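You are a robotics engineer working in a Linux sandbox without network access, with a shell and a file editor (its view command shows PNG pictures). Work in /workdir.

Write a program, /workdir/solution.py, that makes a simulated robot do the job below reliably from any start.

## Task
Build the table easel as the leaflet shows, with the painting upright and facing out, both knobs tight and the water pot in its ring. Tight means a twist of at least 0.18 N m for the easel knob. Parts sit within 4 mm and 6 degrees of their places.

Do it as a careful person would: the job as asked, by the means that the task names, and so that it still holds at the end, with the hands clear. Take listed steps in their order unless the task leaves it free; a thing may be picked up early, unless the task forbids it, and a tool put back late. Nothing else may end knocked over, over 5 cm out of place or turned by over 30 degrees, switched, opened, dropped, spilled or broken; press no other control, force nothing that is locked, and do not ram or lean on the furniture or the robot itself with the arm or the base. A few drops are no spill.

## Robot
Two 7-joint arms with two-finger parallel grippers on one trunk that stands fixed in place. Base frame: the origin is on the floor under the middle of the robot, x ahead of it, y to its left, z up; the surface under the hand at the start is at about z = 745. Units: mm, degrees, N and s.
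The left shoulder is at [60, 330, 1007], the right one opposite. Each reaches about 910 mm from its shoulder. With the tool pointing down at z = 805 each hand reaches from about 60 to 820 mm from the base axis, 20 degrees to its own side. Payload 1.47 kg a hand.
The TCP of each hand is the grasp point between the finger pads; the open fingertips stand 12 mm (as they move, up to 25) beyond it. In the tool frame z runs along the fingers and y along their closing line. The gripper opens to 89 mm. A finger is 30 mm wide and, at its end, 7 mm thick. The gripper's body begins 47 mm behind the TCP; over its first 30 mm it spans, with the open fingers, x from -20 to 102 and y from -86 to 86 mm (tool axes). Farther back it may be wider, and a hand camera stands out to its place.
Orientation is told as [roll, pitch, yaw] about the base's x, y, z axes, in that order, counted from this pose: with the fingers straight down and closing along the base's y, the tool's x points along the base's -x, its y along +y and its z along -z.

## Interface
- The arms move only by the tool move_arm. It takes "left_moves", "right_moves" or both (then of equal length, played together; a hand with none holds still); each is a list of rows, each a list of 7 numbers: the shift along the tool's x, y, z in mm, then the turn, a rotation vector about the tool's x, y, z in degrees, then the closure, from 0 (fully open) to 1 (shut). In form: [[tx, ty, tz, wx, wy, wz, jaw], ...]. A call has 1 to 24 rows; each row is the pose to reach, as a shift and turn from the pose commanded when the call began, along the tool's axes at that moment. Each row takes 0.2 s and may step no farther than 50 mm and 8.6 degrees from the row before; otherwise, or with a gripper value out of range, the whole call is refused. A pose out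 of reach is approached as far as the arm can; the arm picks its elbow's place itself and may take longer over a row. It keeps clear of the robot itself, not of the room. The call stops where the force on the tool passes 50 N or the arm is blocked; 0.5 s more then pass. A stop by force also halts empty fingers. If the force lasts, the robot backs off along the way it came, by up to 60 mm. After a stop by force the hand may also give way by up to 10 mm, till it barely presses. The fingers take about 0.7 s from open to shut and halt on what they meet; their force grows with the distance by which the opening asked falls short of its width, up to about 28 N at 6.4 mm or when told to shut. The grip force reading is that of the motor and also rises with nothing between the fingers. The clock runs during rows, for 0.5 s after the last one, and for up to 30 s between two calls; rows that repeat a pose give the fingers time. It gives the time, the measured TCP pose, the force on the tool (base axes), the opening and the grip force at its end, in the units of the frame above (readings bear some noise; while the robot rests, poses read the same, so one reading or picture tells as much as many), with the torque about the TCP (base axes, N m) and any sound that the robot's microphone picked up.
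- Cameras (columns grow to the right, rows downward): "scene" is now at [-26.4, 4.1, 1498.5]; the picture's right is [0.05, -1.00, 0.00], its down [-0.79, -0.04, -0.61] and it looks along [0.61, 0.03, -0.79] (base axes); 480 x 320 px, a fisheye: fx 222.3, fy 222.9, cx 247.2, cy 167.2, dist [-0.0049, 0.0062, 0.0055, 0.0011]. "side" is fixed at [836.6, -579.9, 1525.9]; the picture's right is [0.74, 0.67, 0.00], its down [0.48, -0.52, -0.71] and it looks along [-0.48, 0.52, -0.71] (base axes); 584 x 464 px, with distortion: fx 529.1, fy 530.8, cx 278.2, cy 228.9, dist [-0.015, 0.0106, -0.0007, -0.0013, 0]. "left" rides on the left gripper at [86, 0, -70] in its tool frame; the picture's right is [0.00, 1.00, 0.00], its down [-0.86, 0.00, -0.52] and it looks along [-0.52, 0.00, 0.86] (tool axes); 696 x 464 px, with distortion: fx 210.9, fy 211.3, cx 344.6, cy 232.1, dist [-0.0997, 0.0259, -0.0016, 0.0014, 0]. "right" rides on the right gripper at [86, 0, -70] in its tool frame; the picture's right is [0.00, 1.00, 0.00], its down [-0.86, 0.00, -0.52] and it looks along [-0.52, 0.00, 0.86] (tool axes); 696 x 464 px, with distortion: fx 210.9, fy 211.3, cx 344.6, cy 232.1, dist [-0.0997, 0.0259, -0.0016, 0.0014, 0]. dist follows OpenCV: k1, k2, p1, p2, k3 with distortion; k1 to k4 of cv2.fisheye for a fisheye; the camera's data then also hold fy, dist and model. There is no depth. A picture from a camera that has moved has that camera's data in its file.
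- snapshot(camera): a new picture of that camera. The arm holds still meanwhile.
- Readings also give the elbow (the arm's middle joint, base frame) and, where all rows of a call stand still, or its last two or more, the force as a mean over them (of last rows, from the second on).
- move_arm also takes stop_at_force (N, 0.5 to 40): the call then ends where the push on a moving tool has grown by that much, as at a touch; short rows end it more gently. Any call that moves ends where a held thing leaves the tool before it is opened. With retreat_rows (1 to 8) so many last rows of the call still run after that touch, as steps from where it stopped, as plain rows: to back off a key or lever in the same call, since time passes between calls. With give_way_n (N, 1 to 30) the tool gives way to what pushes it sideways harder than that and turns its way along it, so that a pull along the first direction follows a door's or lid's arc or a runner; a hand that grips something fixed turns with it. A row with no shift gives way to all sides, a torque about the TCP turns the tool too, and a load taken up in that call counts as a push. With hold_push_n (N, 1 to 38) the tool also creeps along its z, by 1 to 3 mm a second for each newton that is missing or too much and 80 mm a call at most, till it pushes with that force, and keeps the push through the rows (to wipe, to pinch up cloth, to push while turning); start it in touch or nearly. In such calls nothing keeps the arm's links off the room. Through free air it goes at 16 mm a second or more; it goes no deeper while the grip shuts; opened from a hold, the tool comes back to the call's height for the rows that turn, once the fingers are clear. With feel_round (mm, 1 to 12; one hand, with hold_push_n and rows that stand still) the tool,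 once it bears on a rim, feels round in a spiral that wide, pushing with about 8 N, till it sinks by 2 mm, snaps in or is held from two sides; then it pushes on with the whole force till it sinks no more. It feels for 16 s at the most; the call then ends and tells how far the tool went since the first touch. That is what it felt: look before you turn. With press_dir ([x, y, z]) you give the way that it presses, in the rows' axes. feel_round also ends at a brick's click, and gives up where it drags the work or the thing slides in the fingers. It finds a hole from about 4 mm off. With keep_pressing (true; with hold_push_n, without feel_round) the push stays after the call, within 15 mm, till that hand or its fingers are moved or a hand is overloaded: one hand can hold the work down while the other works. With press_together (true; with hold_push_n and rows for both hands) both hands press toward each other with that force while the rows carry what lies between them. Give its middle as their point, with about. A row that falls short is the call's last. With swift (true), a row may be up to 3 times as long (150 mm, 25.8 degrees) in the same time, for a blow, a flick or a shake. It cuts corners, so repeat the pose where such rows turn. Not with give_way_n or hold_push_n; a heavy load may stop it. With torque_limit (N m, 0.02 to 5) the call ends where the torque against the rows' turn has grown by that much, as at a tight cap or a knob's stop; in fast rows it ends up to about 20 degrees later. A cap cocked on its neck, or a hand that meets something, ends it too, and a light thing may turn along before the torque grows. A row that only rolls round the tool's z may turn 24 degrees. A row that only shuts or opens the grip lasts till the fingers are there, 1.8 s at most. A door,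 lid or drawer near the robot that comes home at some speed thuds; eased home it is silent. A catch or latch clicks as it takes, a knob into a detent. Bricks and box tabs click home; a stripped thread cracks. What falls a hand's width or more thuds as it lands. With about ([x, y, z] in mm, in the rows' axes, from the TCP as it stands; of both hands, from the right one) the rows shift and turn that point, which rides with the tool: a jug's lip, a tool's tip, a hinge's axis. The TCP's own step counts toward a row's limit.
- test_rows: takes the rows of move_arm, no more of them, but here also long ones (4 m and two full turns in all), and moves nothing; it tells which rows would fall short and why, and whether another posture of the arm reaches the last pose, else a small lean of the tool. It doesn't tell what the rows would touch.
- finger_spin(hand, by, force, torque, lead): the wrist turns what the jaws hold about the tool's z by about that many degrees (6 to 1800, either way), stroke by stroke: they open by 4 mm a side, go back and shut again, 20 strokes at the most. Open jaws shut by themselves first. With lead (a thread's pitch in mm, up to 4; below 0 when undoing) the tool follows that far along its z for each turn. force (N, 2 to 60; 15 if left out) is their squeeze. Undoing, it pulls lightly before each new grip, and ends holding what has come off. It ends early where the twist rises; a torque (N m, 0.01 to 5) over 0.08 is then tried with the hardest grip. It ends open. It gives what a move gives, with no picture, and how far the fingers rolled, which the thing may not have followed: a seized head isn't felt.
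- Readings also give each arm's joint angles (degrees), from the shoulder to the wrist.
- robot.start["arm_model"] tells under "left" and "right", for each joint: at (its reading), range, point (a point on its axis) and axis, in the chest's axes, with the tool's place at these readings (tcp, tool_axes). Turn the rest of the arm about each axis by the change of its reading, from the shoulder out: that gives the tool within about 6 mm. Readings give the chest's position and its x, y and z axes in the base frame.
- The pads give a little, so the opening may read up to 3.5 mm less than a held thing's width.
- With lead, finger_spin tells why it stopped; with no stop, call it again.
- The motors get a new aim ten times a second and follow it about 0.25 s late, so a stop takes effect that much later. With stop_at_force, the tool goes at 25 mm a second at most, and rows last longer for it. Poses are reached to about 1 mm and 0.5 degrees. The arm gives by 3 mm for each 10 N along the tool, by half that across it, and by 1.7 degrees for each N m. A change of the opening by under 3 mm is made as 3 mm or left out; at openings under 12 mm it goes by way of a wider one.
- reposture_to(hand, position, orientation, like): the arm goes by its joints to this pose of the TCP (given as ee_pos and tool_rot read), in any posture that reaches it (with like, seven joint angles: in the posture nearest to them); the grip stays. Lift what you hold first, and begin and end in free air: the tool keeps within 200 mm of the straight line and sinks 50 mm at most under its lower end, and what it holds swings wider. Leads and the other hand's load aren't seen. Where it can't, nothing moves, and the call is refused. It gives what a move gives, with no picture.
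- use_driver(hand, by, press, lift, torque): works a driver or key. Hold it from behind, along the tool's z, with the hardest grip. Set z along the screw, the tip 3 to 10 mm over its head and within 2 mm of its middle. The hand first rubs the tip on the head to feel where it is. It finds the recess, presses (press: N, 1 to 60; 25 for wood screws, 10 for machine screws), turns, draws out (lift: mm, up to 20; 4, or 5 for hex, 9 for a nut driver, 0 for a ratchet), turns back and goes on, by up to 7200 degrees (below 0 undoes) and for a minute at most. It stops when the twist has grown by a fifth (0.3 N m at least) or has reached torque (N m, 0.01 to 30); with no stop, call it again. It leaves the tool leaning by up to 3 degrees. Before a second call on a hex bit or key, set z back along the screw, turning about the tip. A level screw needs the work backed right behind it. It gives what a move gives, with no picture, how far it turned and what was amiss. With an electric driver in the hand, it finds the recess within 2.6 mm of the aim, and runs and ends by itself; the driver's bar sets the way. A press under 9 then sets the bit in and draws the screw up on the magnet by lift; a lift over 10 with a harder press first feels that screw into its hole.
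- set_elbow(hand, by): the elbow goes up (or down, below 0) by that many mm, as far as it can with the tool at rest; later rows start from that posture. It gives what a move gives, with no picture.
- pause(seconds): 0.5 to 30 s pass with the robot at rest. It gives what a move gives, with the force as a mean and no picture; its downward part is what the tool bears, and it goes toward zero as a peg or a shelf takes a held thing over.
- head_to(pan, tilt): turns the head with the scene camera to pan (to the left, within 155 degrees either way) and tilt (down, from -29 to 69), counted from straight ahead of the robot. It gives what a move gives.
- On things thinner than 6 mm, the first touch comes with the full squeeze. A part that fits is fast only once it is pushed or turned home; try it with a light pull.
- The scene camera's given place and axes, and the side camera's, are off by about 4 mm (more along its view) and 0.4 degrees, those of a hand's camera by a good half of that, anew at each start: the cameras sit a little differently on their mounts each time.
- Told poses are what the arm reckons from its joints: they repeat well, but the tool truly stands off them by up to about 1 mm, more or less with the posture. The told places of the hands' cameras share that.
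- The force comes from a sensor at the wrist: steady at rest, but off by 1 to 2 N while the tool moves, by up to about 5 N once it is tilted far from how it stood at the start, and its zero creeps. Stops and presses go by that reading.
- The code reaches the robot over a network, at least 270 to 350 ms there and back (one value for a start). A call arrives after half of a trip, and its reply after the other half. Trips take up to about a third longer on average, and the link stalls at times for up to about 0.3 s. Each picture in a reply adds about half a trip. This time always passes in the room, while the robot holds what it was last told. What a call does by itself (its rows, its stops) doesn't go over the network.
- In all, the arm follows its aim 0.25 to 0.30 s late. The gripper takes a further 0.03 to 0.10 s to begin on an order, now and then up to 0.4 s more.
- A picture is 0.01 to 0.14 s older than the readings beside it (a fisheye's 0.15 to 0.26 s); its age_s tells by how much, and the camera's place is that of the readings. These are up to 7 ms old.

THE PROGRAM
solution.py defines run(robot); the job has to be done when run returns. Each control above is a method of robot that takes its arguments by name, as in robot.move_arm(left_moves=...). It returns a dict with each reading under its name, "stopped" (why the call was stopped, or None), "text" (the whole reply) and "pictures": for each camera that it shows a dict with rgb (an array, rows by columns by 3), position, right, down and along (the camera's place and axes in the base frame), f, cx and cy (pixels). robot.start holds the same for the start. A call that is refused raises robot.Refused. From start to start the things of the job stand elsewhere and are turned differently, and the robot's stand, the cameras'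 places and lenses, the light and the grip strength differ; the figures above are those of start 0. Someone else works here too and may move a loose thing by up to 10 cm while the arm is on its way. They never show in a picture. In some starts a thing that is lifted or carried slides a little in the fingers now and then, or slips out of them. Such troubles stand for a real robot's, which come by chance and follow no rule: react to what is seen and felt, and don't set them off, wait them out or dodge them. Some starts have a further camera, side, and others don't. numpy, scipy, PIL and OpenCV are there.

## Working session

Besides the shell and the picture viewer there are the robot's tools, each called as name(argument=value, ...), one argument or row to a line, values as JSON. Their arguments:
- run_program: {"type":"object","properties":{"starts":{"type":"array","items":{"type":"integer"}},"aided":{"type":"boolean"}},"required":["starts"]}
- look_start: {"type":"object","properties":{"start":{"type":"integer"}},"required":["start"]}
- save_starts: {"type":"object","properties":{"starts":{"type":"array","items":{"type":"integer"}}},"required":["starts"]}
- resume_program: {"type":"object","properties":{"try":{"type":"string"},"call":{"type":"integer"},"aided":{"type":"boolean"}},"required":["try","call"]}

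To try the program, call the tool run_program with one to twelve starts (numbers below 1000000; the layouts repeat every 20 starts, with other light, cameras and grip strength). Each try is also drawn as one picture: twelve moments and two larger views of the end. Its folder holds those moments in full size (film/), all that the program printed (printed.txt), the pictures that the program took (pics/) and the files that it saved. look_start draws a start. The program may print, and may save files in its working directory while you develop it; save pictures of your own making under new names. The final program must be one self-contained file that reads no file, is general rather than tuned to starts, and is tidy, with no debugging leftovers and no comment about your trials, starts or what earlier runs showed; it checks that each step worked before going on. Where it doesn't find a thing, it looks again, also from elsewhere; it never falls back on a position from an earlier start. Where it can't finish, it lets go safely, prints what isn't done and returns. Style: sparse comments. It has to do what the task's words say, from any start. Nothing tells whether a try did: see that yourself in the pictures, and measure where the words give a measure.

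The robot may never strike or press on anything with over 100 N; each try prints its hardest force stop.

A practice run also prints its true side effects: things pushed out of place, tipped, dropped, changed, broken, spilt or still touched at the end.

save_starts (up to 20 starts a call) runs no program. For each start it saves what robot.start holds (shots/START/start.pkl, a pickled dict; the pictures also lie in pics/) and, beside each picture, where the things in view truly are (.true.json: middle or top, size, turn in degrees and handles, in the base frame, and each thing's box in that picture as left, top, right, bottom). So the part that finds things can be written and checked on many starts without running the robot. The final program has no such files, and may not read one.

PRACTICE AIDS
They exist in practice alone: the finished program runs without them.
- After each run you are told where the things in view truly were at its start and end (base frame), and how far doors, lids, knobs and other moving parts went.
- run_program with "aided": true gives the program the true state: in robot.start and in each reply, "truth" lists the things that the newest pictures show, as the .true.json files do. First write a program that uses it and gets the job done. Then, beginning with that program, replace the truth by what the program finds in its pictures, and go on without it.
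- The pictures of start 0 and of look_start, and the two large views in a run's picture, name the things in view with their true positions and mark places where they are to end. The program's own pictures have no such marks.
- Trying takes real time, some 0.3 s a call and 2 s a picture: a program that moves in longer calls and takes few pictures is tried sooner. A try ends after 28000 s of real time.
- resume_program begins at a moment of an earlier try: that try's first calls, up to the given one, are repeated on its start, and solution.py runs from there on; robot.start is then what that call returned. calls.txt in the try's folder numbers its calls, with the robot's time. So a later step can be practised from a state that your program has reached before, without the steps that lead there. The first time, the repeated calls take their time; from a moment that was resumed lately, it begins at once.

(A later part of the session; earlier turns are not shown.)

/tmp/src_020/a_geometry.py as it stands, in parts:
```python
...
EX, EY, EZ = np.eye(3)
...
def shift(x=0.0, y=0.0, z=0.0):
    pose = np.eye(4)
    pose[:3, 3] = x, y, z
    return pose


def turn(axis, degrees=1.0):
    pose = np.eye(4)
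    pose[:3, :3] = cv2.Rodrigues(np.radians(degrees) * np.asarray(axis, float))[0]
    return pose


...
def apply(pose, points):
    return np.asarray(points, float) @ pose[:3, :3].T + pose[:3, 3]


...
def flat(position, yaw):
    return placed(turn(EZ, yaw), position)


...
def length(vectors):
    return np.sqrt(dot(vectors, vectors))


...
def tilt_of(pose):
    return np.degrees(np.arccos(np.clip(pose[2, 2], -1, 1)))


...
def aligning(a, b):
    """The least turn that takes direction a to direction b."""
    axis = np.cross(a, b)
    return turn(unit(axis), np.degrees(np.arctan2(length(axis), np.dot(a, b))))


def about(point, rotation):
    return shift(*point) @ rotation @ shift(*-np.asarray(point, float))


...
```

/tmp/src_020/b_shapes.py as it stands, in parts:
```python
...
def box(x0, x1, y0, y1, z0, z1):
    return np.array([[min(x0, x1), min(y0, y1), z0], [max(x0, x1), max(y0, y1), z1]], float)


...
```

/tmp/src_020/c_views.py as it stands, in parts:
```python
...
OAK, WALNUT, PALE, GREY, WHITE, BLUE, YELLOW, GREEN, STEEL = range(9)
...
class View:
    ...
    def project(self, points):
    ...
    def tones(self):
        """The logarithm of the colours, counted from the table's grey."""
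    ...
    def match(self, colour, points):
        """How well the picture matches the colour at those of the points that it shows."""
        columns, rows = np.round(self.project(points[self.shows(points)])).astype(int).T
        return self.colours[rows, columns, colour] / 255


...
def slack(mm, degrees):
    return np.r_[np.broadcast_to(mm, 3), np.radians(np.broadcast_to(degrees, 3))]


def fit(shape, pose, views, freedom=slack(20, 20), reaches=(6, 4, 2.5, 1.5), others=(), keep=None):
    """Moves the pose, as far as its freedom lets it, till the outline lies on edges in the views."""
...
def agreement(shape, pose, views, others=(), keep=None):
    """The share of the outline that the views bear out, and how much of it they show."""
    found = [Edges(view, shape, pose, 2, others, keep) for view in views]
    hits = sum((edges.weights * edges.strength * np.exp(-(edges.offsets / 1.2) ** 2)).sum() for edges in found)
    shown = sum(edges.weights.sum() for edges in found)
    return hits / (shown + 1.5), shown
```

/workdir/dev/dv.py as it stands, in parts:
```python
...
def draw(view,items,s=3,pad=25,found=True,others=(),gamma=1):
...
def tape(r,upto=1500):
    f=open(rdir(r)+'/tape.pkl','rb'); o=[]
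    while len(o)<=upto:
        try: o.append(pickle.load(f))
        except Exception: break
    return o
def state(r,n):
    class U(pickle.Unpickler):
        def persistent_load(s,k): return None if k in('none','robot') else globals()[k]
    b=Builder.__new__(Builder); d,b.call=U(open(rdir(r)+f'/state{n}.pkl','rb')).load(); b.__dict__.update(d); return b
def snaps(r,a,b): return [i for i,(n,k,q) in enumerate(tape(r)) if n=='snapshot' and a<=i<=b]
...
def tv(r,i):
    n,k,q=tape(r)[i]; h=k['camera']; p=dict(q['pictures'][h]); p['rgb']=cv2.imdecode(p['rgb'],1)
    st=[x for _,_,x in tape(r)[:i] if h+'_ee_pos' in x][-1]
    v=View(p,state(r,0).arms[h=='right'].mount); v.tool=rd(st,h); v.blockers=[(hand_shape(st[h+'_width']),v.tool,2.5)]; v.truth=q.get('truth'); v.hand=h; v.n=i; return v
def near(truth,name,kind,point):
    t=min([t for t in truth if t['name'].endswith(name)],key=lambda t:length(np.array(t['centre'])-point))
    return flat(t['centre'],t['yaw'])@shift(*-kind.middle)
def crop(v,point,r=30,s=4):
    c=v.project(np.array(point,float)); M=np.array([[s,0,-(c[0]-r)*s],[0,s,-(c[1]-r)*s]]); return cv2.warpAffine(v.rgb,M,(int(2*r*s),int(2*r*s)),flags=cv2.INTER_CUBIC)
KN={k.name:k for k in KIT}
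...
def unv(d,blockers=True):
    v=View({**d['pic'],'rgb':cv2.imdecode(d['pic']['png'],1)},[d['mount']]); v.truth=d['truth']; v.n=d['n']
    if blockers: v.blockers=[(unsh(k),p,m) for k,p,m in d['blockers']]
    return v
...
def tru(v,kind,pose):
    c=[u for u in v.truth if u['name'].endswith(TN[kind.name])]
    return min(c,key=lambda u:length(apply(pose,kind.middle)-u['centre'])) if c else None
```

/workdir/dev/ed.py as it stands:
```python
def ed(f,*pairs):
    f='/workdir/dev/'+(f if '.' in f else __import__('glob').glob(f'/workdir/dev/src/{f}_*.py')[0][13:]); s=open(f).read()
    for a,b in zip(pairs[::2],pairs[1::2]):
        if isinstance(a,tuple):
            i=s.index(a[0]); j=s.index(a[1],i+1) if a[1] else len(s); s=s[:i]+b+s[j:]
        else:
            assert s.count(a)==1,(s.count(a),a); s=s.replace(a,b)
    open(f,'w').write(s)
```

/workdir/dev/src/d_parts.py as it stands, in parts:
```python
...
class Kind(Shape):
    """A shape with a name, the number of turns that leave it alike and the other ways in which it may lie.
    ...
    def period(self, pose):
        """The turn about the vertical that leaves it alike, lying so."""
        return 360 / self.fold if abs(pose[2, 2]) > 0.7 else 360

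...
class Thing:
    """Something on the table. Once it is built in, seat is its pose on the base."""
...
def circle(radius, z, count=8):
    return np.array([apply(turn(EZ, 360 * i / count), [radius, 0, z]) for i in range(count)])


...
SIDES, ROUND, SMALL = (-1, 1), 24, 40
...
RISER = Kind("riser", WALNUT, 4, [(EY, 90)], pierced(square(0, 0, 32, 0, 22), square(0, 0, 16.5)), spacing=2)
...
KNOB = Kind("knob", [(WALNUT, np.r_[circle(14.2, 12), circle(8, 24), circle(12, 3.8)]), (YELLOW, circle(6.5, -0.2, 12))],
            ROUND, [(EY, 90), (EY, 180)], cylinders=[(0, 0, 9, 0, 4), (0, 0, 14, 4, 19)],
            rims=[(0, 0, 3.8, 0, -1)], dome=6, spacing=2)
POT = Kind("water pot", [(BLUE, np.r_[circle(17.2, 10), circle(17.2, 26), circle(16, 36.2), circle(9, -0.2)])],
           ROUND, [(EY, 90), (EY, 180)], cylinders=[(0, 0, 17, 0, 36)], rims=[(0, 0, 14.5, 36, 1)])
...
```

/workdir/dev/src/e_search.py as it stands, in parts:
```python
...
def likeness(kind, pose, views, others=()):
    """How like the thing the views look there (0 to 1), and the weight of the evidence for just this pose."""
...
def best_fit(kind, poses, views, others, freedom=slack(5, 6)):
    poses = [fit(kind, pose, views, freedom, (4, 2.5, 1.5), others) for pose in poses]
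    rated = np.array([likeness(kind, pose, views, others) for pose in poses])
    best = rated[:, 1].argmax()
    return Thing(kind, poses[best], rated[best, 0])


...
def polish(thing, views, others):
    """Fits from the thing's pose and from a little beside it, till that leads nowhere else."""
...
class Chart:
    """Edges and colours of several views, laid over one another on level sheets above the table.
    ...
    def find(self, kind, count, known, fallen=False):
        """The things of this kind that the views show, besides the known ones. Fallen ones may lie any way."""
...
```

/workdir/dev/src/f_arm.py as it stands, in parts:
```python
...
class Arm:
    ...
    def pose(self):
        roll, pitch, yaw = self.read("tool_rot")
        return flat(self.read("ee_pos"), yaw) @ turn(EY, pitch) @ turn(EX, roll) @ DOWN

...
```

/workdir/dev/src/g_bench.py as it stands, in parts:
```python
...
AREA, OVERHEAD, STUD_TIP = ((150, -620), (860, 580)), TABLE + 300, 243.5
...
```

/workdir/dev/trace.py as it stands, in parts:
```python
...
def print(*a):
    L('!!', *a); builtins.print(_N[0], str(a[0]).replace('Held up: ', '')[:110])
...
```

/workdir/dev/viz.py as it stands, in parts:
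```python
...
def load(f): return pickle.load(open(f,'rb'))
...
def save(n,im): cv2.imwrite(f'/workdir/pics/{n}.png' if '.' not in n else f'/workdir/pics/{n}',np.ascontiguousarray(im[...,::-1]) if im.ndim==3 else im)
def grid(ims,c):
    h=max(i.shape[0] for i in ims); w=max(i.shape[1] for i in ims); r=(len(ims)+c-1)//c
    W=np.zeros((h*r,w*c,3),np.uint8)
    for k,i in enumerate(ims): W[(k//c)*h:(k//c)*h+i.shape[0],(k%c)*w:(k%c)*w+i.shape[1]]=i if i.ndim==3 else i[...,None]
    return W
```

```bash
cd /workdir; ./lg 23_82 470 502 | cut -c1-150 | grep -E "LOC|PLAN|STEP|!!"; cd dev; python3 - <<'E'
from dv import *
ims=[]
for r,i in (('23_90',618),('23_90',620),('23_90',669),('23_99',492),('23_99',494),('23_99',496)):
    v=tv(r,i); P=near(v.truth,'pot',POT,np.zeros(3)); P=fit(POT,P,[v],slack([2,2,.3],.1),(3,2)); ims+=[crop(v,apply(P,POT.middle),36,4.5),draw(v,[(POT,P)],324,8)]; print(r,i,likeness(POT,P,[v]),agreement(POT,P,[v]))
for i in snaps('23_82',485,502): v=tv('23_82',i); ims.append(crop(v,[t['centre'] for t in v.truth if 'knob' in t['name'] and t['centre'][2]<900][0],36,4.5))
save('ov',grid(ims,4))
E
```

```text
472 LOCATE [-4.2 0.7 0.3] knob [518 -178.9 765.8] y-50.6 t90 m0.69 TRUE d[0 -0.9 -1.2] y-144 t86
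472 PLAN 1.2 right g0.6 [11.5 9.6 0 -50.2] False
490 PLAN 0 right g0 [0 0 0 -90] True
494 LOCATE [11.6 -1.9 -1.5] knob [689.6 -237.9 756] y8 t11.5 m0.65 TRUE d[-0.4 -1.9 -3] y178 t90
494 PLAN 0.3 right g0 [-11.5 -0.2 0 -81.9] True
23_90 618 (np.float64(0.14152460339137377), np.float64(-4.9500763268436465)) (np.float64(0.3441943143996215), np.float64(25.849888742487796))
23_90 620 (np.float64(0.23054638028617272), np.float64(2.020128207894664)) (np.float64(0.5248357928531227), np.float64(31.203120576830358))
23_90 669 (np.float64(0.25264741105551836), np.float64(3.028110959468579)) (np.float64(0.520953469653327), np.float64(24.824282552347672))
23_99 492 (np.float64(0.21025473395057653), np.float64(0.2504657002413193)) (np.float64(0.46865016411329896), np.float64(27.230117052505033))
23_99 494 (np.float64(0.3564568795435945), np.float64(11.250374998865645)) (np.float64(0.645862279081144), np.float64(31.955058944503477))
23_99 496 (np.float64(0.4136607086988433), np.float64(21.547948073005482)) (np.float64(0.6258290164236431), np.float64(51.534153019782586))
```

View /workdir/pics/ov.png

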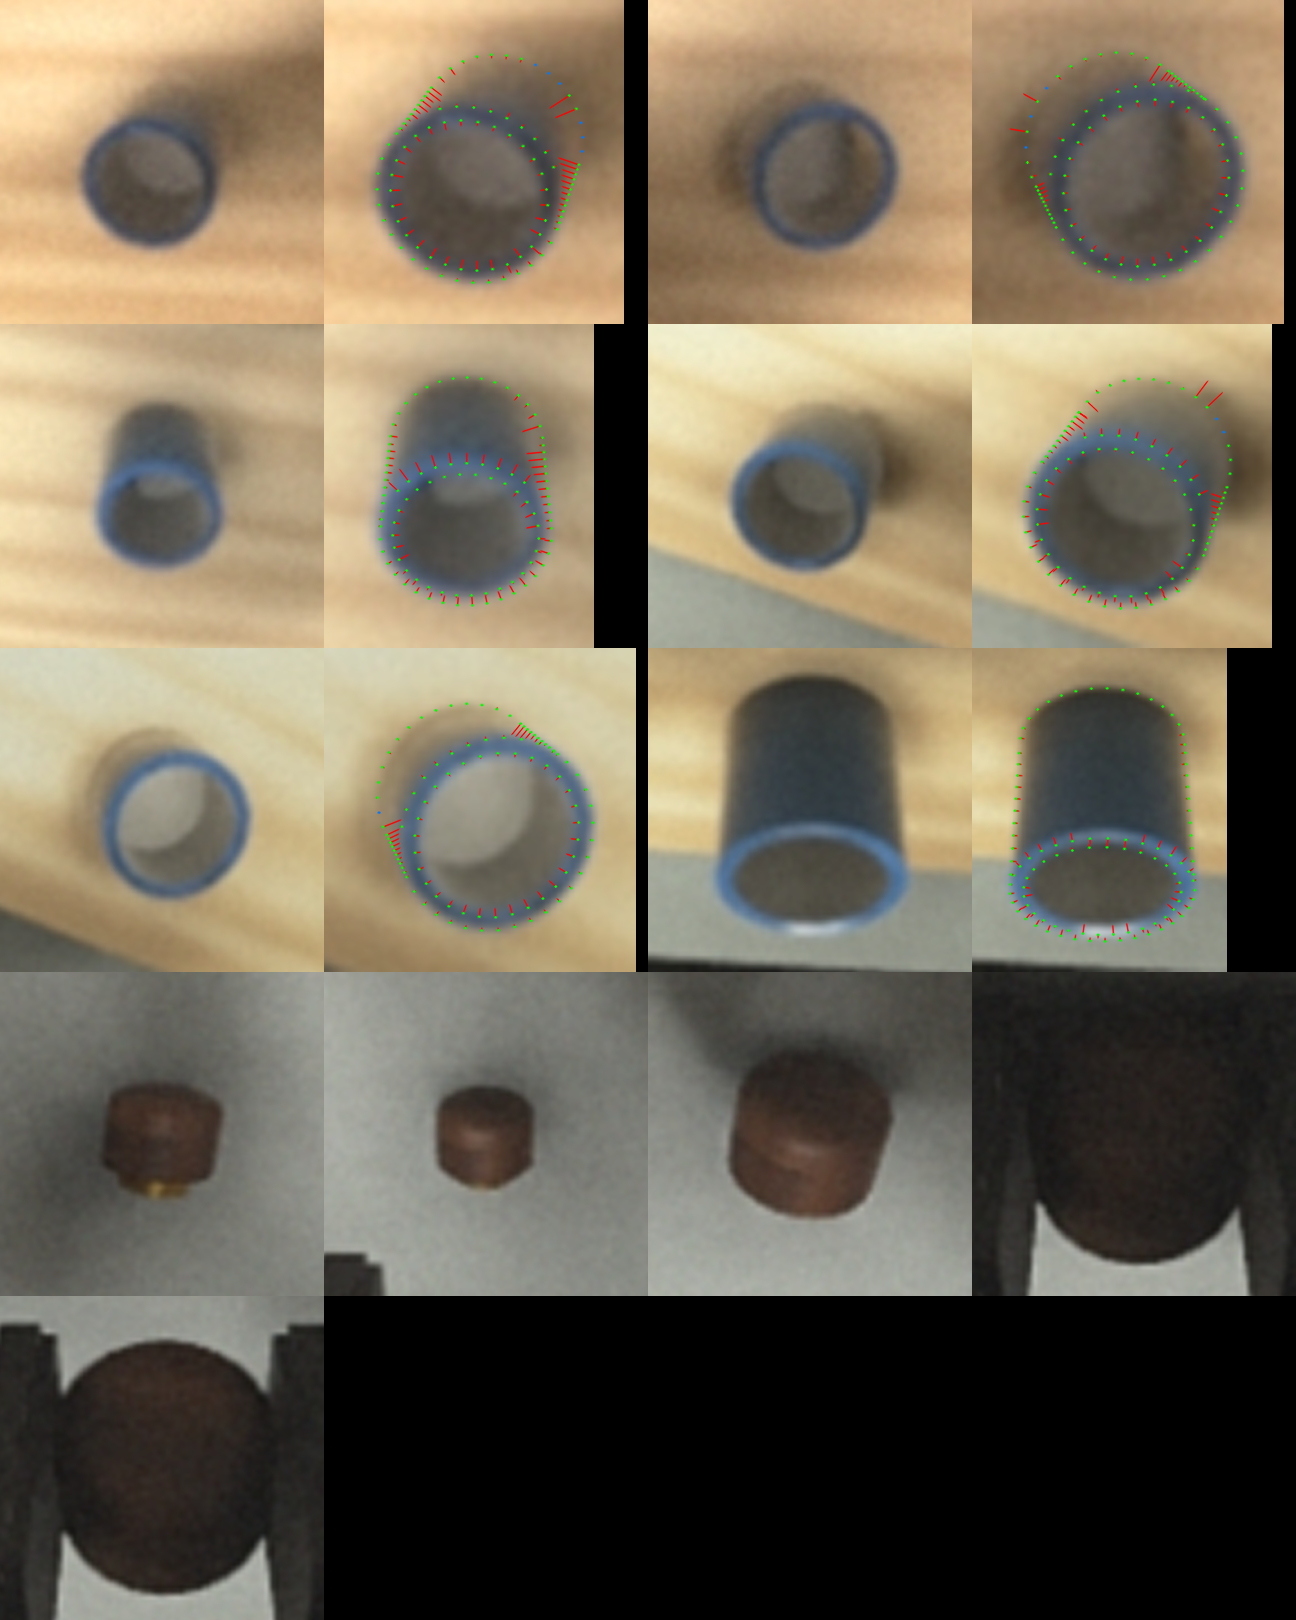

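```bash
cd /workdir/dev
cat src/b_shapes.py | sed -n 1,156p; cat > t21.py <<'E'
from dv import *
import re
out=[]
for f in sorted(glob.glob('/workdir/runs/02[0-9]*/log.txt')+glob.glob('/workdir/runs/016*/log.txt')):
    r=f.split('/')[-2].replace('start','')[1:]; tape.cache_clear()
    for l in open(f):
        m=re.match(r'\[(\d+) .*LOCATE .*\] (water pot|knob) \[(.*?)\]',l)
        if not m: continue
        i=int(m[1]); ii=snaps(r,i-4,i)[-2:]; vs=[tv(r,k) for k in ii]; kind=KN[m[2]]
        u=tru(vs[-1],kind,shift(*map(float,m[3].split())))
        if u is None or length(u['centre']-np.array(m[3].split(),float))>15: continue
        D=[]
        for v in vs:
            p=dict(tape(r)[v.n][2]['pictures'][v.hand]); p['png']=p.pop('rgb'); D.append(dict(pic=p,mount=v.mount[0],blockers=[(k.hull,q,mm) for k,q,mm in v.blockers],truth=v.truth,n=v.n))
        out.append(dict(r=r,kind=m[2],views=D,u=u))
pickle.dump(out,open('/tmp/round.pkl','wb')); print(len(out))
E
python3 t21.py
```

```text
# ---------------------------------------------------------------- shapes

def box(x0, x1, y0, y1, z0, z1):
    return np.array([[min(x0, x1), min(y0, y1), z0], [max(x0, x1), max(y0, y1), z1]], float)


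def pierced(solid, *holes):
    """The boxes that are left of a box when the holes are cut out."""
    pieces = [solid]
    for hole in holes:
        rest = []
        for piece in pieces:
            if (piece[0] >= hole[1]).any() or (piece[1] <= hole[0]).any():
                rest.append(piece)
                continue
            piece = piece.copy()
            for axis, side in itertools.product((2, 1, 0), (0, 1)):
                if piece[0, axis] < hole[side, axis] < piece[1, axis]:
                    rest.append(piece.copy())
                    rest[-1][1 - side, axis] = piece[side, axis] = hole[side, axis]
        pieces = rest
    return pieces


def square(x, y, size, z0=-99.0, z1=999.0):
    return box(x - size / 2, x + size / 2, y - size / 2, y + size / 2, z0, z1)


def inside(boxes, points):
    return ((points[:, None] > boxes[:, 0]) & (points[:, None] < boxes[:, 1])).all(2).any(1)


def crossing(boxes, points, eye):
    """Which of the sight lines from the points to the eye pass through a box."""
    ray = eye - points
    ray = np.where(np.abs(ray) < 1e-9, 1e-9, ray)
    near, far = 0, 1
    for axis in range(3):
        a, b = ((boxes[:, side, axis, None] - points[:, axis]) / ray[:, axis] for side in (0, 1))
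        near, far = np.maximum(near, np.minimum(a, b)), np.minimum(far, np.maximum(a, b))
    return (near < far).any(0)


def lattice(boxes, step):
    """The middles of cells, about a step wide, that fill the boxes."""
    cells = []
    for low, high in boxes:
        counts = np.maximum(np.round((high - low) / step), 1).astype(int)
        cells.append(low + (np.indices(counts).reshape(3, -1).T + 0.5) / counts * (high - low))
    return np.concatenate(cells)


def gap_to(boxes, points):
    """How far each point lies outside the nearest of the boxes."""
    centres, halves = boxes.mean(1).T[..., None], np.ptp(boxes, axis=1).T[..., None] / 2
    beyond = np.abs(points.T[:, None] - centres) - halves
    return (np.sqrt((np.maximum(beyond, 0) ** 2).sum(0)) + np.minimum(beyond.max(0), 0)).min(0)


class Shape:
    """Boxes, upright cylinders (x, y, radius, z0, z1) and flat rims (x, y, radius, z, facing up or down).

    The last cylinder may end in a dome of the given height. Fillers are boxes that show no edges.
    """

    def __init__(self, boxes=(), cylinders=(), rims=(), dome=0.0, fillers=(), spacing=3.0):
        self.boxes = np.array(boxes, float).reshape(-1, 2, 3)
        self.opaque = np.array(list(boxes) + list(fillers), float).reshape(-1, 2, 3)
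        self.cylinders, self.dome, self.spacing = cylinders, dome, spacing
        self.hull = np.array(list(self.opaque) + [square(x, y, 2 * r, a, b) for x, y, r, a, b in cylinders])
        self.hull[-1, 1, 2] += dome
        self.bounds = np.array([self.hull[:, 0].min(0), self.hull[:, 1].max(0)])
        self.middle, self.radius = self.bounds.mean(0), length(np.ptp(self.bounds, axis=0)) / 2
        rims = list(rims) + [(x, y, r, z, up) for x, y, r, a, b in cylinders for z, up in ((a, -1), (b, 1))]
        rims = rims[:-1] if dome else rims
        edges = [self.box_edges(axis) for axis in range(3) if len(self.boxes)] + [self.rim(*rim) for rim in rims]
        self.points, self.tangents, self.outward = (np.concatenate(part) for part in zip(*edges))

    def lowest(self, pose):
        """The height of the lowest point."""
        corners = [corner for piece in self.opaque for corner in itertools.product(*piece.T)]
        lowest = apply(pose, np.r_[self.points, np.reshape(corners, (-1, 3))])[:, 2].min()
        if self.dome and pose[2, 2] < 0:
            x, y, radius, _, z = self.cylinders[-1]
            lowest = min(lowest, apply(pose, [x, y, z])[2] - length(pose[2, :3] * [radius, radius, self.dome]))
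        return lowest

    def box_edges(self, axis):
        u, v = (axis + 1) % 3, (axis + 2) % 3
        quarters = np.zeros((4, 3))
        quarters[:, [u, v]] = list(itertools.product((-1, 1), repeat=2))
        cuts = np.unique(self.boxes[:, :, axis])
        points, outward = [], []
        for line in sorted({(b[i, u], b[j, v]) for b in self.boxes for i in (0, 1) for j in (0, 1)}):
            probes = np.zeros((len(cuts) - 1, 3))
            probes[:, [u, v]], probes[:, axis] = line, (cuts[1:] + cuts[:-1]) / 2
            filled = np.array([inside(self.boxes, probes + 0.01 * q) for q in quarters]).T
            for pattern, run in itertools.groupby(range(len(probes)), lambda i: tuple(filled[i])):
                run = list(run)
                start, end = cuts[run[0]], cuts[run[-1] + 1]
                if sum(pattern) % 2 and end - start > 3:
                    count = max(1, round((end - start) / self.spacing) - 1)
                    for along in np.linspace(start, end, count + 2)[1:-1]:
                        points.append(np.where(np.arange(3) == axis, along, probes[0]))
                        outward.append(-quarters[list(pattern)].sum(0))
        points = np.reshape(points, (-1, 3))
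        return points, np.tile(np.eye(3)[axis], (len(points), 1)), np.reshape(outward, (-1, 3))

    def rim(self, x, y, radius, z, up):
        angles = np.linspace(0, 2 * np.pi, max(12, int(2 * np.pi * radius / self.spacing)), endpoint=False)
        radial = np.c_[np.cos(angles), np.sin(angles), 0 * angles]
        return [x, y, z] + radius * radial, np.cross(EZ, radial), radial + up * EZ

    def hides(self, points, eye, margin=0.0):
        hidden = crossing(self.opaque + [[-margin], [margin]], points, eye)
        ray = eye - points
        ray[np.abs(ray) < 1e-9] = 1e-9
        for x, y, radius, z0, z1 in self.cylinders:
            offset = points[:, :2] - [x, y]
            a, b = (ray[:, :2] ** 2).sum(1), (ray[:, :2] * offset).sum(1)
            root = np.sqrt(np.maximum(b * b - a * ((offset ** 2).sum(1) - (radius + margin) ** 2), 0))
            ends = np.sort((np.array([[z0 - margin], [z1 + margin]]) - points[:, 2]) / ray[:, 2], axis=0)
            near, far = np.maximum((-b - root) / a, ends[0]), np.minimum((-b + root) / a, ends[1])
            hidden |= (near < far) & (far > 0) & (near < 1)
        return hidden

    def outline(self, eye):
        """Points and tangents of the edges that show from the eye."""
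        parts = [(self.points, self.tangents, self.outward)]
        for x, y, radius, z0, z1 in self.cylinders:
            toward = (eye - [x, y, 0]) * [1, 1, 0]
            cosine = radius / max(length(toward), 1e-6)
            if cosine < 0.9:
                heights = np.linspace(z0, z1, max(3, round((z1 - z0) / self.spacing) + 1))[1:-1]
                for side in (-1, 1):
                    radial = cosine * unit(toward) + side * np.sqrt(1 - cosine ** 2) * np.cross(EZ, unit(toward))
                    points = [x, y, 0] + radius * radial + heights[:, None] * EZ
                    parts.append((points, 0 * points + EZ, 0 * points + radial))
        if self.dome:
            parts.append(self.dome_outline(eye))
        points, tangents, outward = (np.concatenate(part) for part in zip(*parts))
        shown = ~self.hides(points + 0.05 * outward, eye)
        return points[shown], tangents[shown]

    def dome_outline(self, eye):
        x, y, radius, _, z = self.cylinders[-1]
        scale = np.array([radius, radius, self.dome])
        toward = (eye - [x, y, z]) / scale
        depth = min(1 / length(toward), 0.9)
        circle, tangents, _ = self.rim(0, 0, radius, 0, 0)
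        facing = aligning(EZ, unit(toward))
        radial = apply(facing, circle / radius * np.sqrt(1 - depth ** 2) + depth * EZ)
        upper = radial[:, 2] > 0
        return ([x, y, z] + radial * scale)[upper], unit(apply(facing, tangents) * scale)[upper], radial[upper]Traceback (most recent call last):
  File "/workdir/dev/t21.py", line 10, in <module>
    u=tru(vs[-1],kind,shift(*map(float,m[3].split())))
          ~~^^^^
IndexError: list index out of range
```

```bash
cd /workdir/dev; sed -i 's/        u=tru(vs/        if len(vs)<2: continue\n        u=tru(vs/' t21.py; python3 t21.py; cat > t22.py <<'E'
from dv import *
S=[s for s in pickle.load(open('/tmp/round.pkl','rb')) if s['kind']=='water pot']
def mk(paint,cyl,rims): return Kind("water pot",[(BLUE,paint)],ROUND,[(EY,90),(EY,180)],cylinders=cyl,rims=rims)
K=[POT,mk(np.r_[circle(17.2,22),circle(15.7,36.2,24),circle(9,-.2)],[(0,0,17,0,36)],[(0,0,14.5,36,1)]),
 mk(np.r_[circle(17.2,22),circle(15.7,36.2,24),circle(9,-.2)],[(0,0,17,0,36)],[(0,0,13.6,36,1)])]
A=[]
for s in S:
    V=[unv(v) for v in s['views']]; u=s['u']
    if u['tilt']>5: continue
    o=[]
    for k in K:
        t=polish(Thing(k,shift(*u['centre'])@shift(*-k.middle)),V,[]); sh=agreement(k,t.pose,V)[0]
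        o+=[t.merit,sh,(t.middle-u['centre'])[2]]
    px=np.concatenate([v.tones[tuple(np.round(v.project(apply(t.pose,circle(15.7,36.2,24)))).astype(int).T[::-1])] for v in V]).astype(float)
    A.append(o); print(s['r'],np.array(o),np.percentile(px[:,2]-px[:,0],[10,50,90]))
print(np.mean(A,0),np.min(A,0))
E
python3 t22.py
```

```text
130
16_20 [ 0.32  0.6  -2.59  0.45  0.6  -2.87  0.58  0.76 -2.23] [0.1  0.24 0.4 ]
16_27 [ 0.43  0.72 -1.25  0.63  0.72 -1.23  0.75  0.85 -0.86] [0.25 0.42 0.51]
16_31 [ 0.43  0.73 -1.91  0.61  0.72 -1.95  0.73  0.85 -2.13] [0.2  0.32 0.43]
16_36 [ 0.37  0.61 -1.26  0.49  0.6  -1.11  0.63  0.77 -0.67] [0.12 0.34 0.5 ]
20_41 [ 0.45  0.73 -1.68  0.63  0.72 -1.71  0.74  0.85 -1.46] [0.22 0.4  0.5 ]
20_41 [0.44 0.71 0.72 0.6  0.71 0.51 0.74 0.83 0.76] [0.25 0.38 0.5 ]
20_44 [ 0.37  0.64 -3.34  0.5   0.64 -2.87  0.63  0.79 -2.79] [0.11 0.3  0.44]
20_44 [ 0.5   0.71 -2.74  0.65  0.7  -2.79  0.77  0.83 -2.63] [0.27 0.41 0.49]
21_46 [ 0.38  0.68 -1.85  0.55  0.69 -1.63  0.7   0.82 -1.96] [0.19 0.29 0.47]
21_46 [ 0.37  0.64 -1.47  0.56  0.65 -1.35  0.66  0.79 -1.22] [0.19 0.32 0.44]
21_49 [ 0.38  0.66 -1.65  0.55  0.67 -1.63  0.66  0.8  -1.35] [0.17 0.29 0.42]
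21_49 [ 0.44  0.75 -2.47  0.58  0.75 -1.09  0.7   0.86 -1.04] [0.13 0.34 0.49]
21_57 [ 0.43  0.65 -2.5   0.57  0.65 -2.44  0.7   0.79 -2.3 ] [0.24 0.46 0.58]
21_57 [ 0.47  0.6  -2.21  0.57  0.6  -2.11  0.72  0.76 -1.52] [0.41 0.54 0.6 ]
22_61 [ 0.38  0.73 -1.41  0.55  0.73 -1.31  0.64  0.82 -1.17] [0.11 0.29 0.39]
22_65 [ 0.3   0.56 -1.77  0.43  0.56 -2.11  0.6   0.75 -1.82] [0.17 0.23 0.37]
22_66 [ 0.38  0.65 -1.78  0.51  0.65 -1.78  0.66  0.8  -1.27] [0.17 0.37 0.5 ]
22_72 [ 0.36  0.65 -1.28  0.56  0.67 -1.7   0.67  0.79 -1.36] [0.18 0.33 0.44]
22_73 [ 0.45  0.7  -2.6   0.58  0.69 -1.52  0.72  0.83 -1.34] [0.24 0.37 0.5 ]
22_75 [ 0.35  0.58 -0.74  0.5   0.58 -0.74  0.65  0.75 -1.06] [0.23 0.33 0.41]
22_78 [ 0.33  0.62 -1.04  0.5   0.62 -1.08  0.65  0.79 -0.71] [0.16 0.28 0.42]
23_80 [ 0.34  0.61 -3.51  0.48  0.6  -4.07  0.62  0.77 -3.25] [0.16 0.3  0.41]
23_82 [ 0.46  0.7  -0.51  0.63  0.7  -0.46  0.74  0.83 -0.62] [0.31 0.41 0.49]
23_87 [ 0.39  0.68 -2.2   0.53  0.68 -2.59  0.69  0.82 -2.34] [0.19 0.29 0.41]
23_88 [ 0.38  0.64 -2.6   0.54  0.64 -2.55  0.68  0.79 -2.37] [0.2  0.32 0.45]
23_90 [ 0.22  0.47 -2.42  0.28  0.47 -4.13  0.39  0.67 -1.35] [0.02 0.15 0.26]
23_90 [ 0.25  0.54 -3.41  0.32  0.53 -3.12  0.4   0.66 -0.92] [-0.02  0.15  0.32]
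23_90 [ 0.28  0.51 -2.78  0.37  0.5  -6.99  0.51  0.68 -1.95] [0.05 0.25 0.4 ]
23_90 [ 0.55  0.61 -3.08  0.6   0.62 -3.07  0.65  0.68  0.5 ] [0.22 0.38 0.51]
23_99 [ 0.36  0.61 -2.35  0.47  0.61 -2.44  0.64  0.78 -2.5 ] [0.14 0.3  0.43]
23_99 [ 0.45  0.54  0.23  0.5   0.54  0.23  0.65  0.68 -1.11] [0.26 0.37 0.53]
[ 0.39  0.64 -1.92  0.53  0.64 -2.06  0.65  0.78 -1.48] [ 0.22  0.47 -3.51  0.28  0.47 -6.99  0.39  0.66 -3.25]
```

```bash
cd /workdir/dev; python3 - <<'E'
from ed import ed
ed('d',('POT = Kind','BOARD = Kind'),'''POT = Kind("water pot", [(BLUE, np.r_[circle(17.2, 12), circle(17.2, 24), circle(15.5, 35.7, 24), circle(9, -0.2)])],
           ROUND, [(EY, 90), (EY, 180)], cylinders=[(0, 0, 17, 0, 35.5)], rims=[(0, 0, 13.5, 35.5, 1)])
''','box(-235, 235, -10, 305, -200, 10)','box(-228, 228, -5, 305, -200, 5)')
ed('e','''    thing = best_fit(kind, starts + [thing.pose @ reverse], views, others)
''','''    if kind.fold == ROUND:
        rests = kind.rests[::2] + [turn(EZ, yaw) @ kind.rests[1] for yaw in range(0, 360, 30)]
        starts += [shift(*thing.middle) @ rest @ shift(*-kind.middle) for rest in rests]
    thing = best_fit(kind, starts + [thing.pose @ reverse], views, others)
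''')
E
cat > t22.py <<'E'
from dv import *
A={}
for s in pickle.load(open('/tmp/round.pkl','rb')):
    V=[unv(v) for v in s['views']]; u=s['u']; k=KN[s['kind']]
    t=polish(Thing(k,shift(*u['centre'])@shift(2,-1,0)@shift(*-k.middle)),V,[])
    A.setdefault((k.name,round(u['tilt']/90)),[]).append((t.merit,*(t.middle-u['centre'])))
    if abs(tilt_of(t.pose)-u['tilt'])>12: print(s['r'],V[-1].n,k.name,u['tilt'],round(tilt_of(t.pose)),round(t.merit,2))
for k,a in A.items(): print(k,len(a),np.mean(a,0),np.min(a,0),np.max(a,0))
E
python3 t22.py
```

```text
16_20 476 water pot 0 180 0.23
20_41 509 water pot 90 15 0.23
20_41 531 water pot 180 0 0.42
21_46 535 water pot 180 4 0.47
21_48 732 knob 112 90 0.59
21_48 736 knob 112 90 0.65
21_49 727 water pot 90 0 0.21
21_49 755 water pot 180 0 0.41
23_90 689 water pot 90 47 0.39
23_99 512 water pot 90 41 0.55
23_99 531 water pot 90 4 0.29
('knob', 0) 72 [ 0.74 -0.2   0.01 -0.91] [ 0.   -4.95 -1.84 -7.98] [0.87 2.14 1.89 1.03]
('water pot', 0) 31 [ 0.61 -0.07  0.09 -1.15] [ 0.23 -1.23 -0.76 -2.93] [0.71 0.94 1.   1.03]
('knob', 2) 6 [ 0.65  0.09 -0.34 -0.41] [ 0.45 -0.73 -1.23 -1.93] [0.78 1.24 0.27 0.88]
('knob', 1) 8 [ 0.63 -0.18 -0.51 -1.37] [ 0.54 -0.51 -0.99 -2.98] [ 0.74  0.12  0.58 -0.38]
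('water pot', 1) 10 [ 0.46 -0.56 -0.02 -6.87] [  0.21  -4.52  -9.17 -22.62] [0.67 1.68 6.35 1.51]
('water pot', 2) 3 [ 0.43 -0.54 -0.13 -3.46] [ 0.41 -0.7  -0.81 -4.03] [ 0.47 -0.41  0.46 -2.71]
```

```bash
cd /workdir/dev; cat > t23.py <<'E'
from dv import *
ims=[]
for s in pickle.load(open('/tmp/round.pkl','rb')):
    V=[unv(v) for v in s['views']]; u=s['u']; k=KN[s['kind']]
    if (s['r'],V[-1].n) in (('16_20',476),('20_41',509),('20_41',531),('21_46',535),('21_49',727),('21_49',755),('23_90',689),('23_99',531)):
        rests=[k.rests[0]] if u['tilt']<10 else [k.rests[2]] if u['tilt']>170 else [turn(EZ,y)@k.rests[1] for y in range(0,360,10)]
        t=best_fit(k,[shift(*u['centre'])@r@shift(*-k.middle) for r in rests],V,[],slack(2,2))
        print(s['r'],u['tilt'],np.array(likeness(k,t.pose,V)),np.array(agreement(k,t.pose,V)))
        for v in V: ims+=[draw(v,[(k,t.pose)],300,10,found=False)]
save('ov',grid(ims,4))
E
python3 t23.py
```

```text
16_20 0 [ 0.56 82.12] [  0.79 102.77]
20_41 90 [ 0.45 48.2 ] [ 0.75 99.13]
20_41 180 [ 0.54 53.35] [ 0.74 81.99]
21_46 180 [ 0.45 44.99] [ 0.56 82.99]
21_49 90 [ 0.48 48.96] [ 0.77 91.2 ]
21_49 180 [ 0.53 50.4 ] [ 0.74 80.59]
23_90 90 [ 0.51 57.47] [ 0.59 97.13]
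23_99 90 [ 0.46 45.13] [ 0.7  84.44]
```

View /workdir/pics/ov.png

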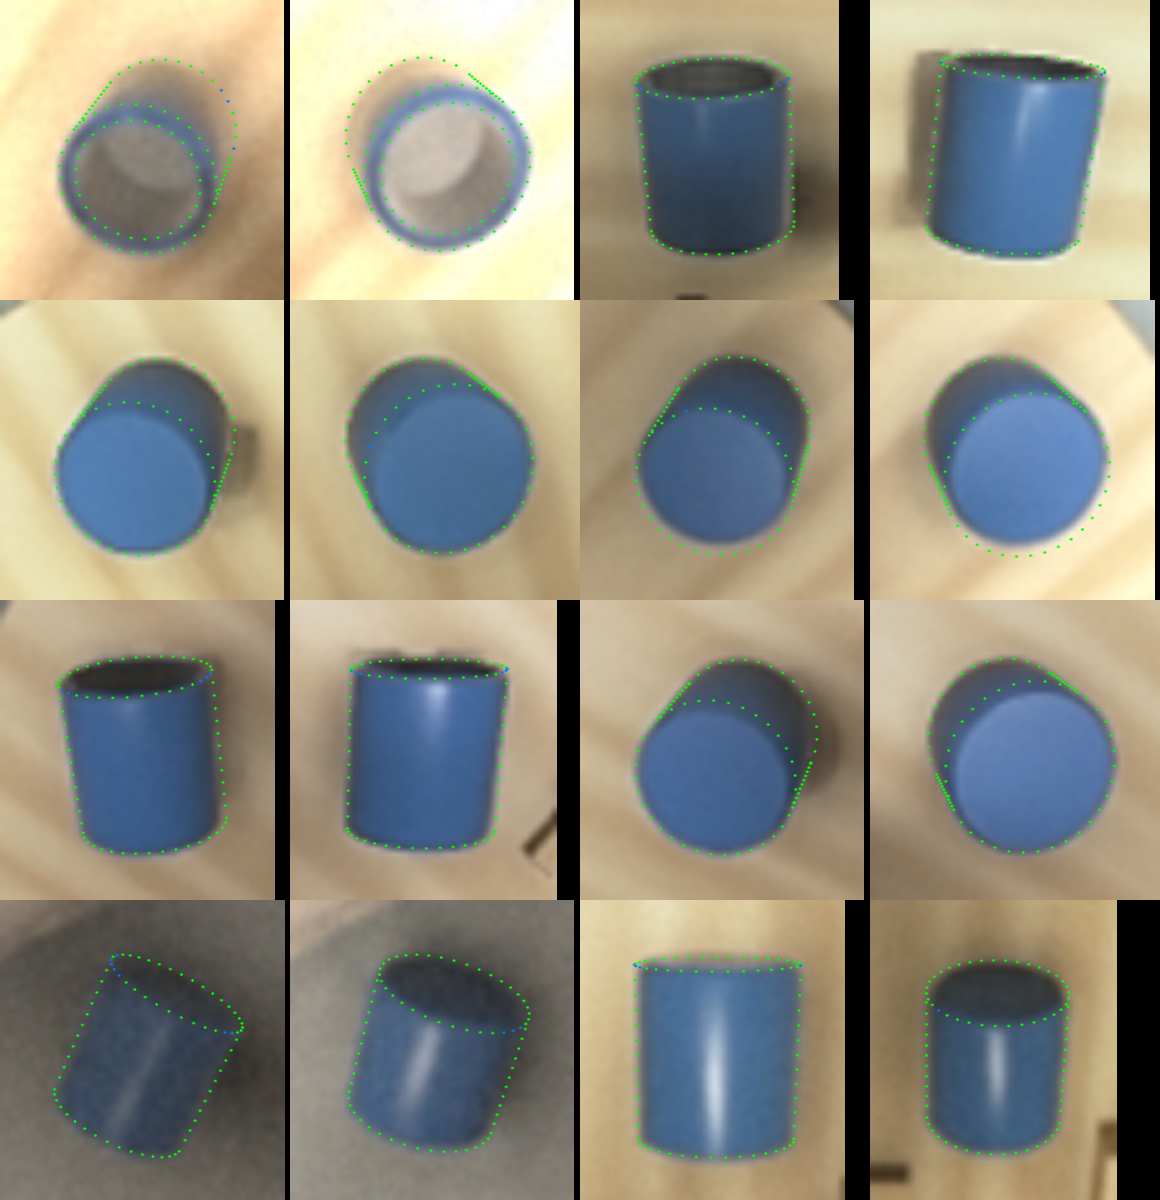

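```bash
cd /workdir/dev; python3 - <<'E'
from ed import ed
ed('d','np.r_[circle(17.2, 12), circle(17.2, 24), circle(15.5, 35.7, 24), circle(9, -0.2)]','np.r_[circle(17.2, 20, 10), circle(15.5, 35.7, 10), circle(8, -0.2, 10)]')
E
python3 t22.py
```

```text
16_20 476 water pot 0 180 0.23
21_48 732 knob 112 90 0.59
21_48 736 knob 112 90 0.65
23_99 512 water pot 90 151 0.47
('knob', 0) 72 [ 0.74 -0.2   0.01 -0.91] [ 0.   -4.95 -1.84 -7.98] [0.87 2.14 1.89 1.03]
('water pot', 0) 31 [ 0.57 -0.07  0.08 -1.12] [ 0.23 -1.21 -0.76 -2.93] [0.68 0.93 0.98 1.  ]
('knob', 2) 6 [ 0.65  0.09 -0.34 -0.41] [ 0.45 -0.73 -1.23 -1.93] [0.78 1.24 0.27 0.88]
('knob', 1) 8 [ 0.63 -0.18 -0.51 -1.37] [ 0.54 -0.51 -0.99 -2.98] [ 0.74  0.12  0.58 -0.38]
('water pot', 1) 10 [ 0.55  0.06  0.31 -2.02] [ 0.43 -1.08 -3.05 -6.11] [0.7  1.34 2.31 1.56]
('water pot', 2) 3 [ 0.57 -0.49  0.09 -3.37] [ 0.55 -0.62 -0.75 -3.8 ] [ 0.58 -0.38  0.67 -2.56]
```

```bash
cd /workdir/dev; python3 - <<'E'
from ed import ed
ed('e',('''    if kind.fold == ROUND:
        rests''','''    thing = best_fit(kind, starts + [thing'''),'''    rests = [turn(EZ, yaw) @ rest @ shift(*-kind.middle) for rest in kind.rests
             for yaw in np.arange(0, kind.period(rest), 30) if kind.fold == ROUND]
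''','''        starts = [thing.pose @ nudge for nudge in nudges]
''','''        starts = [thing.pose @ nudge for nudge in nudges]
        starts += [shift(*thing.middle + depth * sight) @ rest for rest in rests for depth in (-3, 3)]
''')
E
time python3 t22.py
```

```text
16_36 355 knob 86 24 0.55
21_48 732 knob 112 90 0.59
21_48 736 knob 112 90 0.65
23_96 350 knob 86 11 0.55
23_99 512 water pot 90 33 0.53
('knob', 0) 72 [ 0.74 -0.18  0.01 -0.88] [ 0.   -3.51 -1.98 -5.55] [0.87 2.16 1.89 1.03]
('water pot', 0) 31 [ 0.58 -0.07  0.09 -1.12] [ 0.37 -1.2  -0.76 -2.93] [0.68 0.93 0.99 1.01]
('knob', 2) 6 [ 0.66  0.09 -0.33 -0.36] [ 0.45 -0.74 -1.22 -1.91] [0.8  1.25 0.27 0.99]
('knob', 1) 8 [ 0.63 -0.27 -0.2  -1.88] [ 0.55 -0.55 -1.01 -3.7 ] [ 0.74  0.07  0.8  -0.32]
('water pot', 1) 10 [ 0.56  0.02  0.37 -2.17] [ 0.43 -1.4  -3.1  -7.13] [0.7  1.75 2.18 1.59]
('water pot', 2) 3 [ 0.58 -0.54  0.04 -3.12] [ 0.55 -0.63 -0.76 -3.71] [ 0.61 -0.46  0.52 -2.64]
real	3m4.664s
user	3m3.332s
sys	0m0.898s
```

```bash
cd /workdir/dev; python3 - <<'E'
from ed import ed
ed('e',('''    rests = [turn(EZ, yaw) @ rest @ shift''','''    thing = best_fit(kind, starts + [thing'''),'',
'''        starts += [shift(*thing.middle + depth * sight) @ rest for rest in rests for depth in (-3, 3)]
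''','',
('def levelled','def polish'),'''def levelled(thing, views, others, rests=()):
    """The thing lying level, as it is or in one of the rests, unless the views clearly show that it leans."""
    kind, up = thing.kind, thing.pose[:3, np.abs(thing.pose[2, :3]).argmax()]
    poses = [about(thing.middle, aligning(up, np.sign(up[2]) * EZ)) @ thing.pose]
    poses += [flat(thing.middle + z * EZ, yaw) @ rest @ shift(*-kind.middle)
              for rest in rests for yaw in np.arange(0, kind.period(rest), 30) for z in (-2, 3)]
    poses = [fit(kind, pose, views, slack(5, 0.05 + 8 * np.abs(pose[2, :3])), (4, 2.5), others) for pose in poses]
    level = best_fit(kind, poses, views, others, slack(3, 0.1))
    return level if level.merit > 0.9 * thing.merit else thing


''','    thing = levelled(thing, views, others)\n','    thing = levelled(thing, views, others, kind.rests if kind.fold == ROUND else ())\n')
E
time python3 t22.py
```

```text
21_48 732 knob 112 90 0.6
21_48 736 knob 112 90 0.65
23_99 512 water pot 90 33 0.53
('knob', 0) 72 [ 0.74 -0.2   0.01 -0.9 ] [ 0.   -4.92 -1.79 -7.91] [0.87 2.08 1.89 1.06]
('water pot', 0) 31 [ 0.58 -0.07  0.09 -1.11] [ 0.37 -1.18 -0.76 -2.92] [0.69 0.93 0.98 1.03]
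('knob', 2) 6 [ 0.65  0.06 -0.33 -0.43] [ 0.44 -0.74 -1.22 -1.92] [0.78 1.25 0.27 0.56]
('knob', 1) 8 [ 0.63 -0.18 -0.5  -1.35] [ 0.56 -0.56 -0.98 -2.85] [ 0.74  0.08  0.57 -0.33]
('water pot', 1) 10 [ 0.54  0.04  0.41 -2.38] [ 0.37 -1.4  -2.75 -7.13] [0.71 1.74 2.18 1.44]
('water pot', 2) 3 [ 0.56 -0.51  0.13 -3.28] [ 0.54 -0.62 -0.7  -3.63] [ 0.59 -0.43  0.74 -2.64]
real	2m48.548s
user	2m46.842s
sys	0m0.918s
```

```bash
cd /workdir/dev; python3 - <<'E'
from ed import ed
ed('g','POT: 0.22','POT: 0.26')
E
cat > t24.py <<'E'
from dv import *
import os
A=[]
for f in sorted(glob.glob('/workdir/runs/'+sys.argv[1]+'*/state0.pkl')):
    r=f.split('/')[-2].replace('start','')[1:]; b=state(r,0); T=tape(r,50); _t=tape; tape=lambda r:T
    V=[tv(r,i) for i in snaps(r,1,50)[:8]]; tape=_t; tape.cache_clear()
    truth=[u for v in V for u in v.truth]; V[0].truth=truth
    b.parts=[p for p in b.parts if p.kind not in (POT,RISER,KNOB)]
    F=Chart(V,*AREA).find(POT,3,b.parts)
    print(r,*['%.2f(%d)'%(t.merit,length(t.middle-tru(V[0],POT,t.pose)['centre'])) for t in F[:2]],end=' | ',flush=True)
E
python3 t24.py '02[0-3]'; cd ..; ./lg 22_61 386 420 | grep -E "LOC|STOCK|!!|ACC" | cut -c1-150
```

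```text
20_41 0.41(1) 0.17(367) | 20_44 0.44(2) 0.18(458) | 20_46 0.38(2) 0.18(610) | 20_48 0.43(1) 0.18(369) | 20_49 0.51(1) 0.18(362) | 20_52 0.41(2) 0.17(620) | 20_54 0.42(1) 0.16(604) | 20_57 0.46(1) 0.18(541) | 21_40 0.37(2) | 21_46 0.38(1) 0.18(610) | 21_48 0.42(1) 0.18(369) | 21_49 0.50(1) 0.18(362) | 21_50 0.32(0) 0.17(624) | 21_53 0.29(2) 0.18(445) | 21_54 0.43(1) 0.17(604) | 21_57 0.48(1) 0.17(542) | 22_61 0.35(2) 0.16(366) | 22_65 0.41(0) 0.15(402) | 22_66 0.41(1) 0.16(422) | 22_72 0.42(1) 0.18(622) | 22_73 0.38(1) 0.15(443) | 22_74 0.44(1) 0.15(605) | 22_75 0.37(2) 0.16(410) | 22_78 0.41(0) 0.16(562) | 23_80 0.36(1) 0.16(565) | 23_82 0.45(1) 0.17(533) | 23_83 0.48(1) 0.16(472) | 23_87 0.44(2) 0.19(633) | 23_88 0.41(1) 0.18(369) | 23_90 0.28(1) 0.17(623) | 23_96 0.41(1) 0.17(382) | 23_99 0.34(1) 0.17(625) | 391 ACCEPT? [-0.5 -0.1 -0.9] t0 merits 0.74 0.76 TRUE d[0 0.1 0.1] y-85 t0
392 LOCATE [0 0 0] knob [273.1 -419.8 758.7] y-134.9 t1.8 m0.00 TRUE d[1.1 1.2 1.7] y152 t0
392 !! Held up: the knob is no longer where it was.
412 STOCK knob [272.5 -420.2 758] y7.5 t4.7 m0.67 TRUE d[0.5 0.8 1] y152 t0
418 LOCATE [-0.4 0.1 -1.8] knob [272.1 -420.1 756.2] y-28.9 t0 m0.77 TRUE d[0.1 0.9 -0.8] y152 t0
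```

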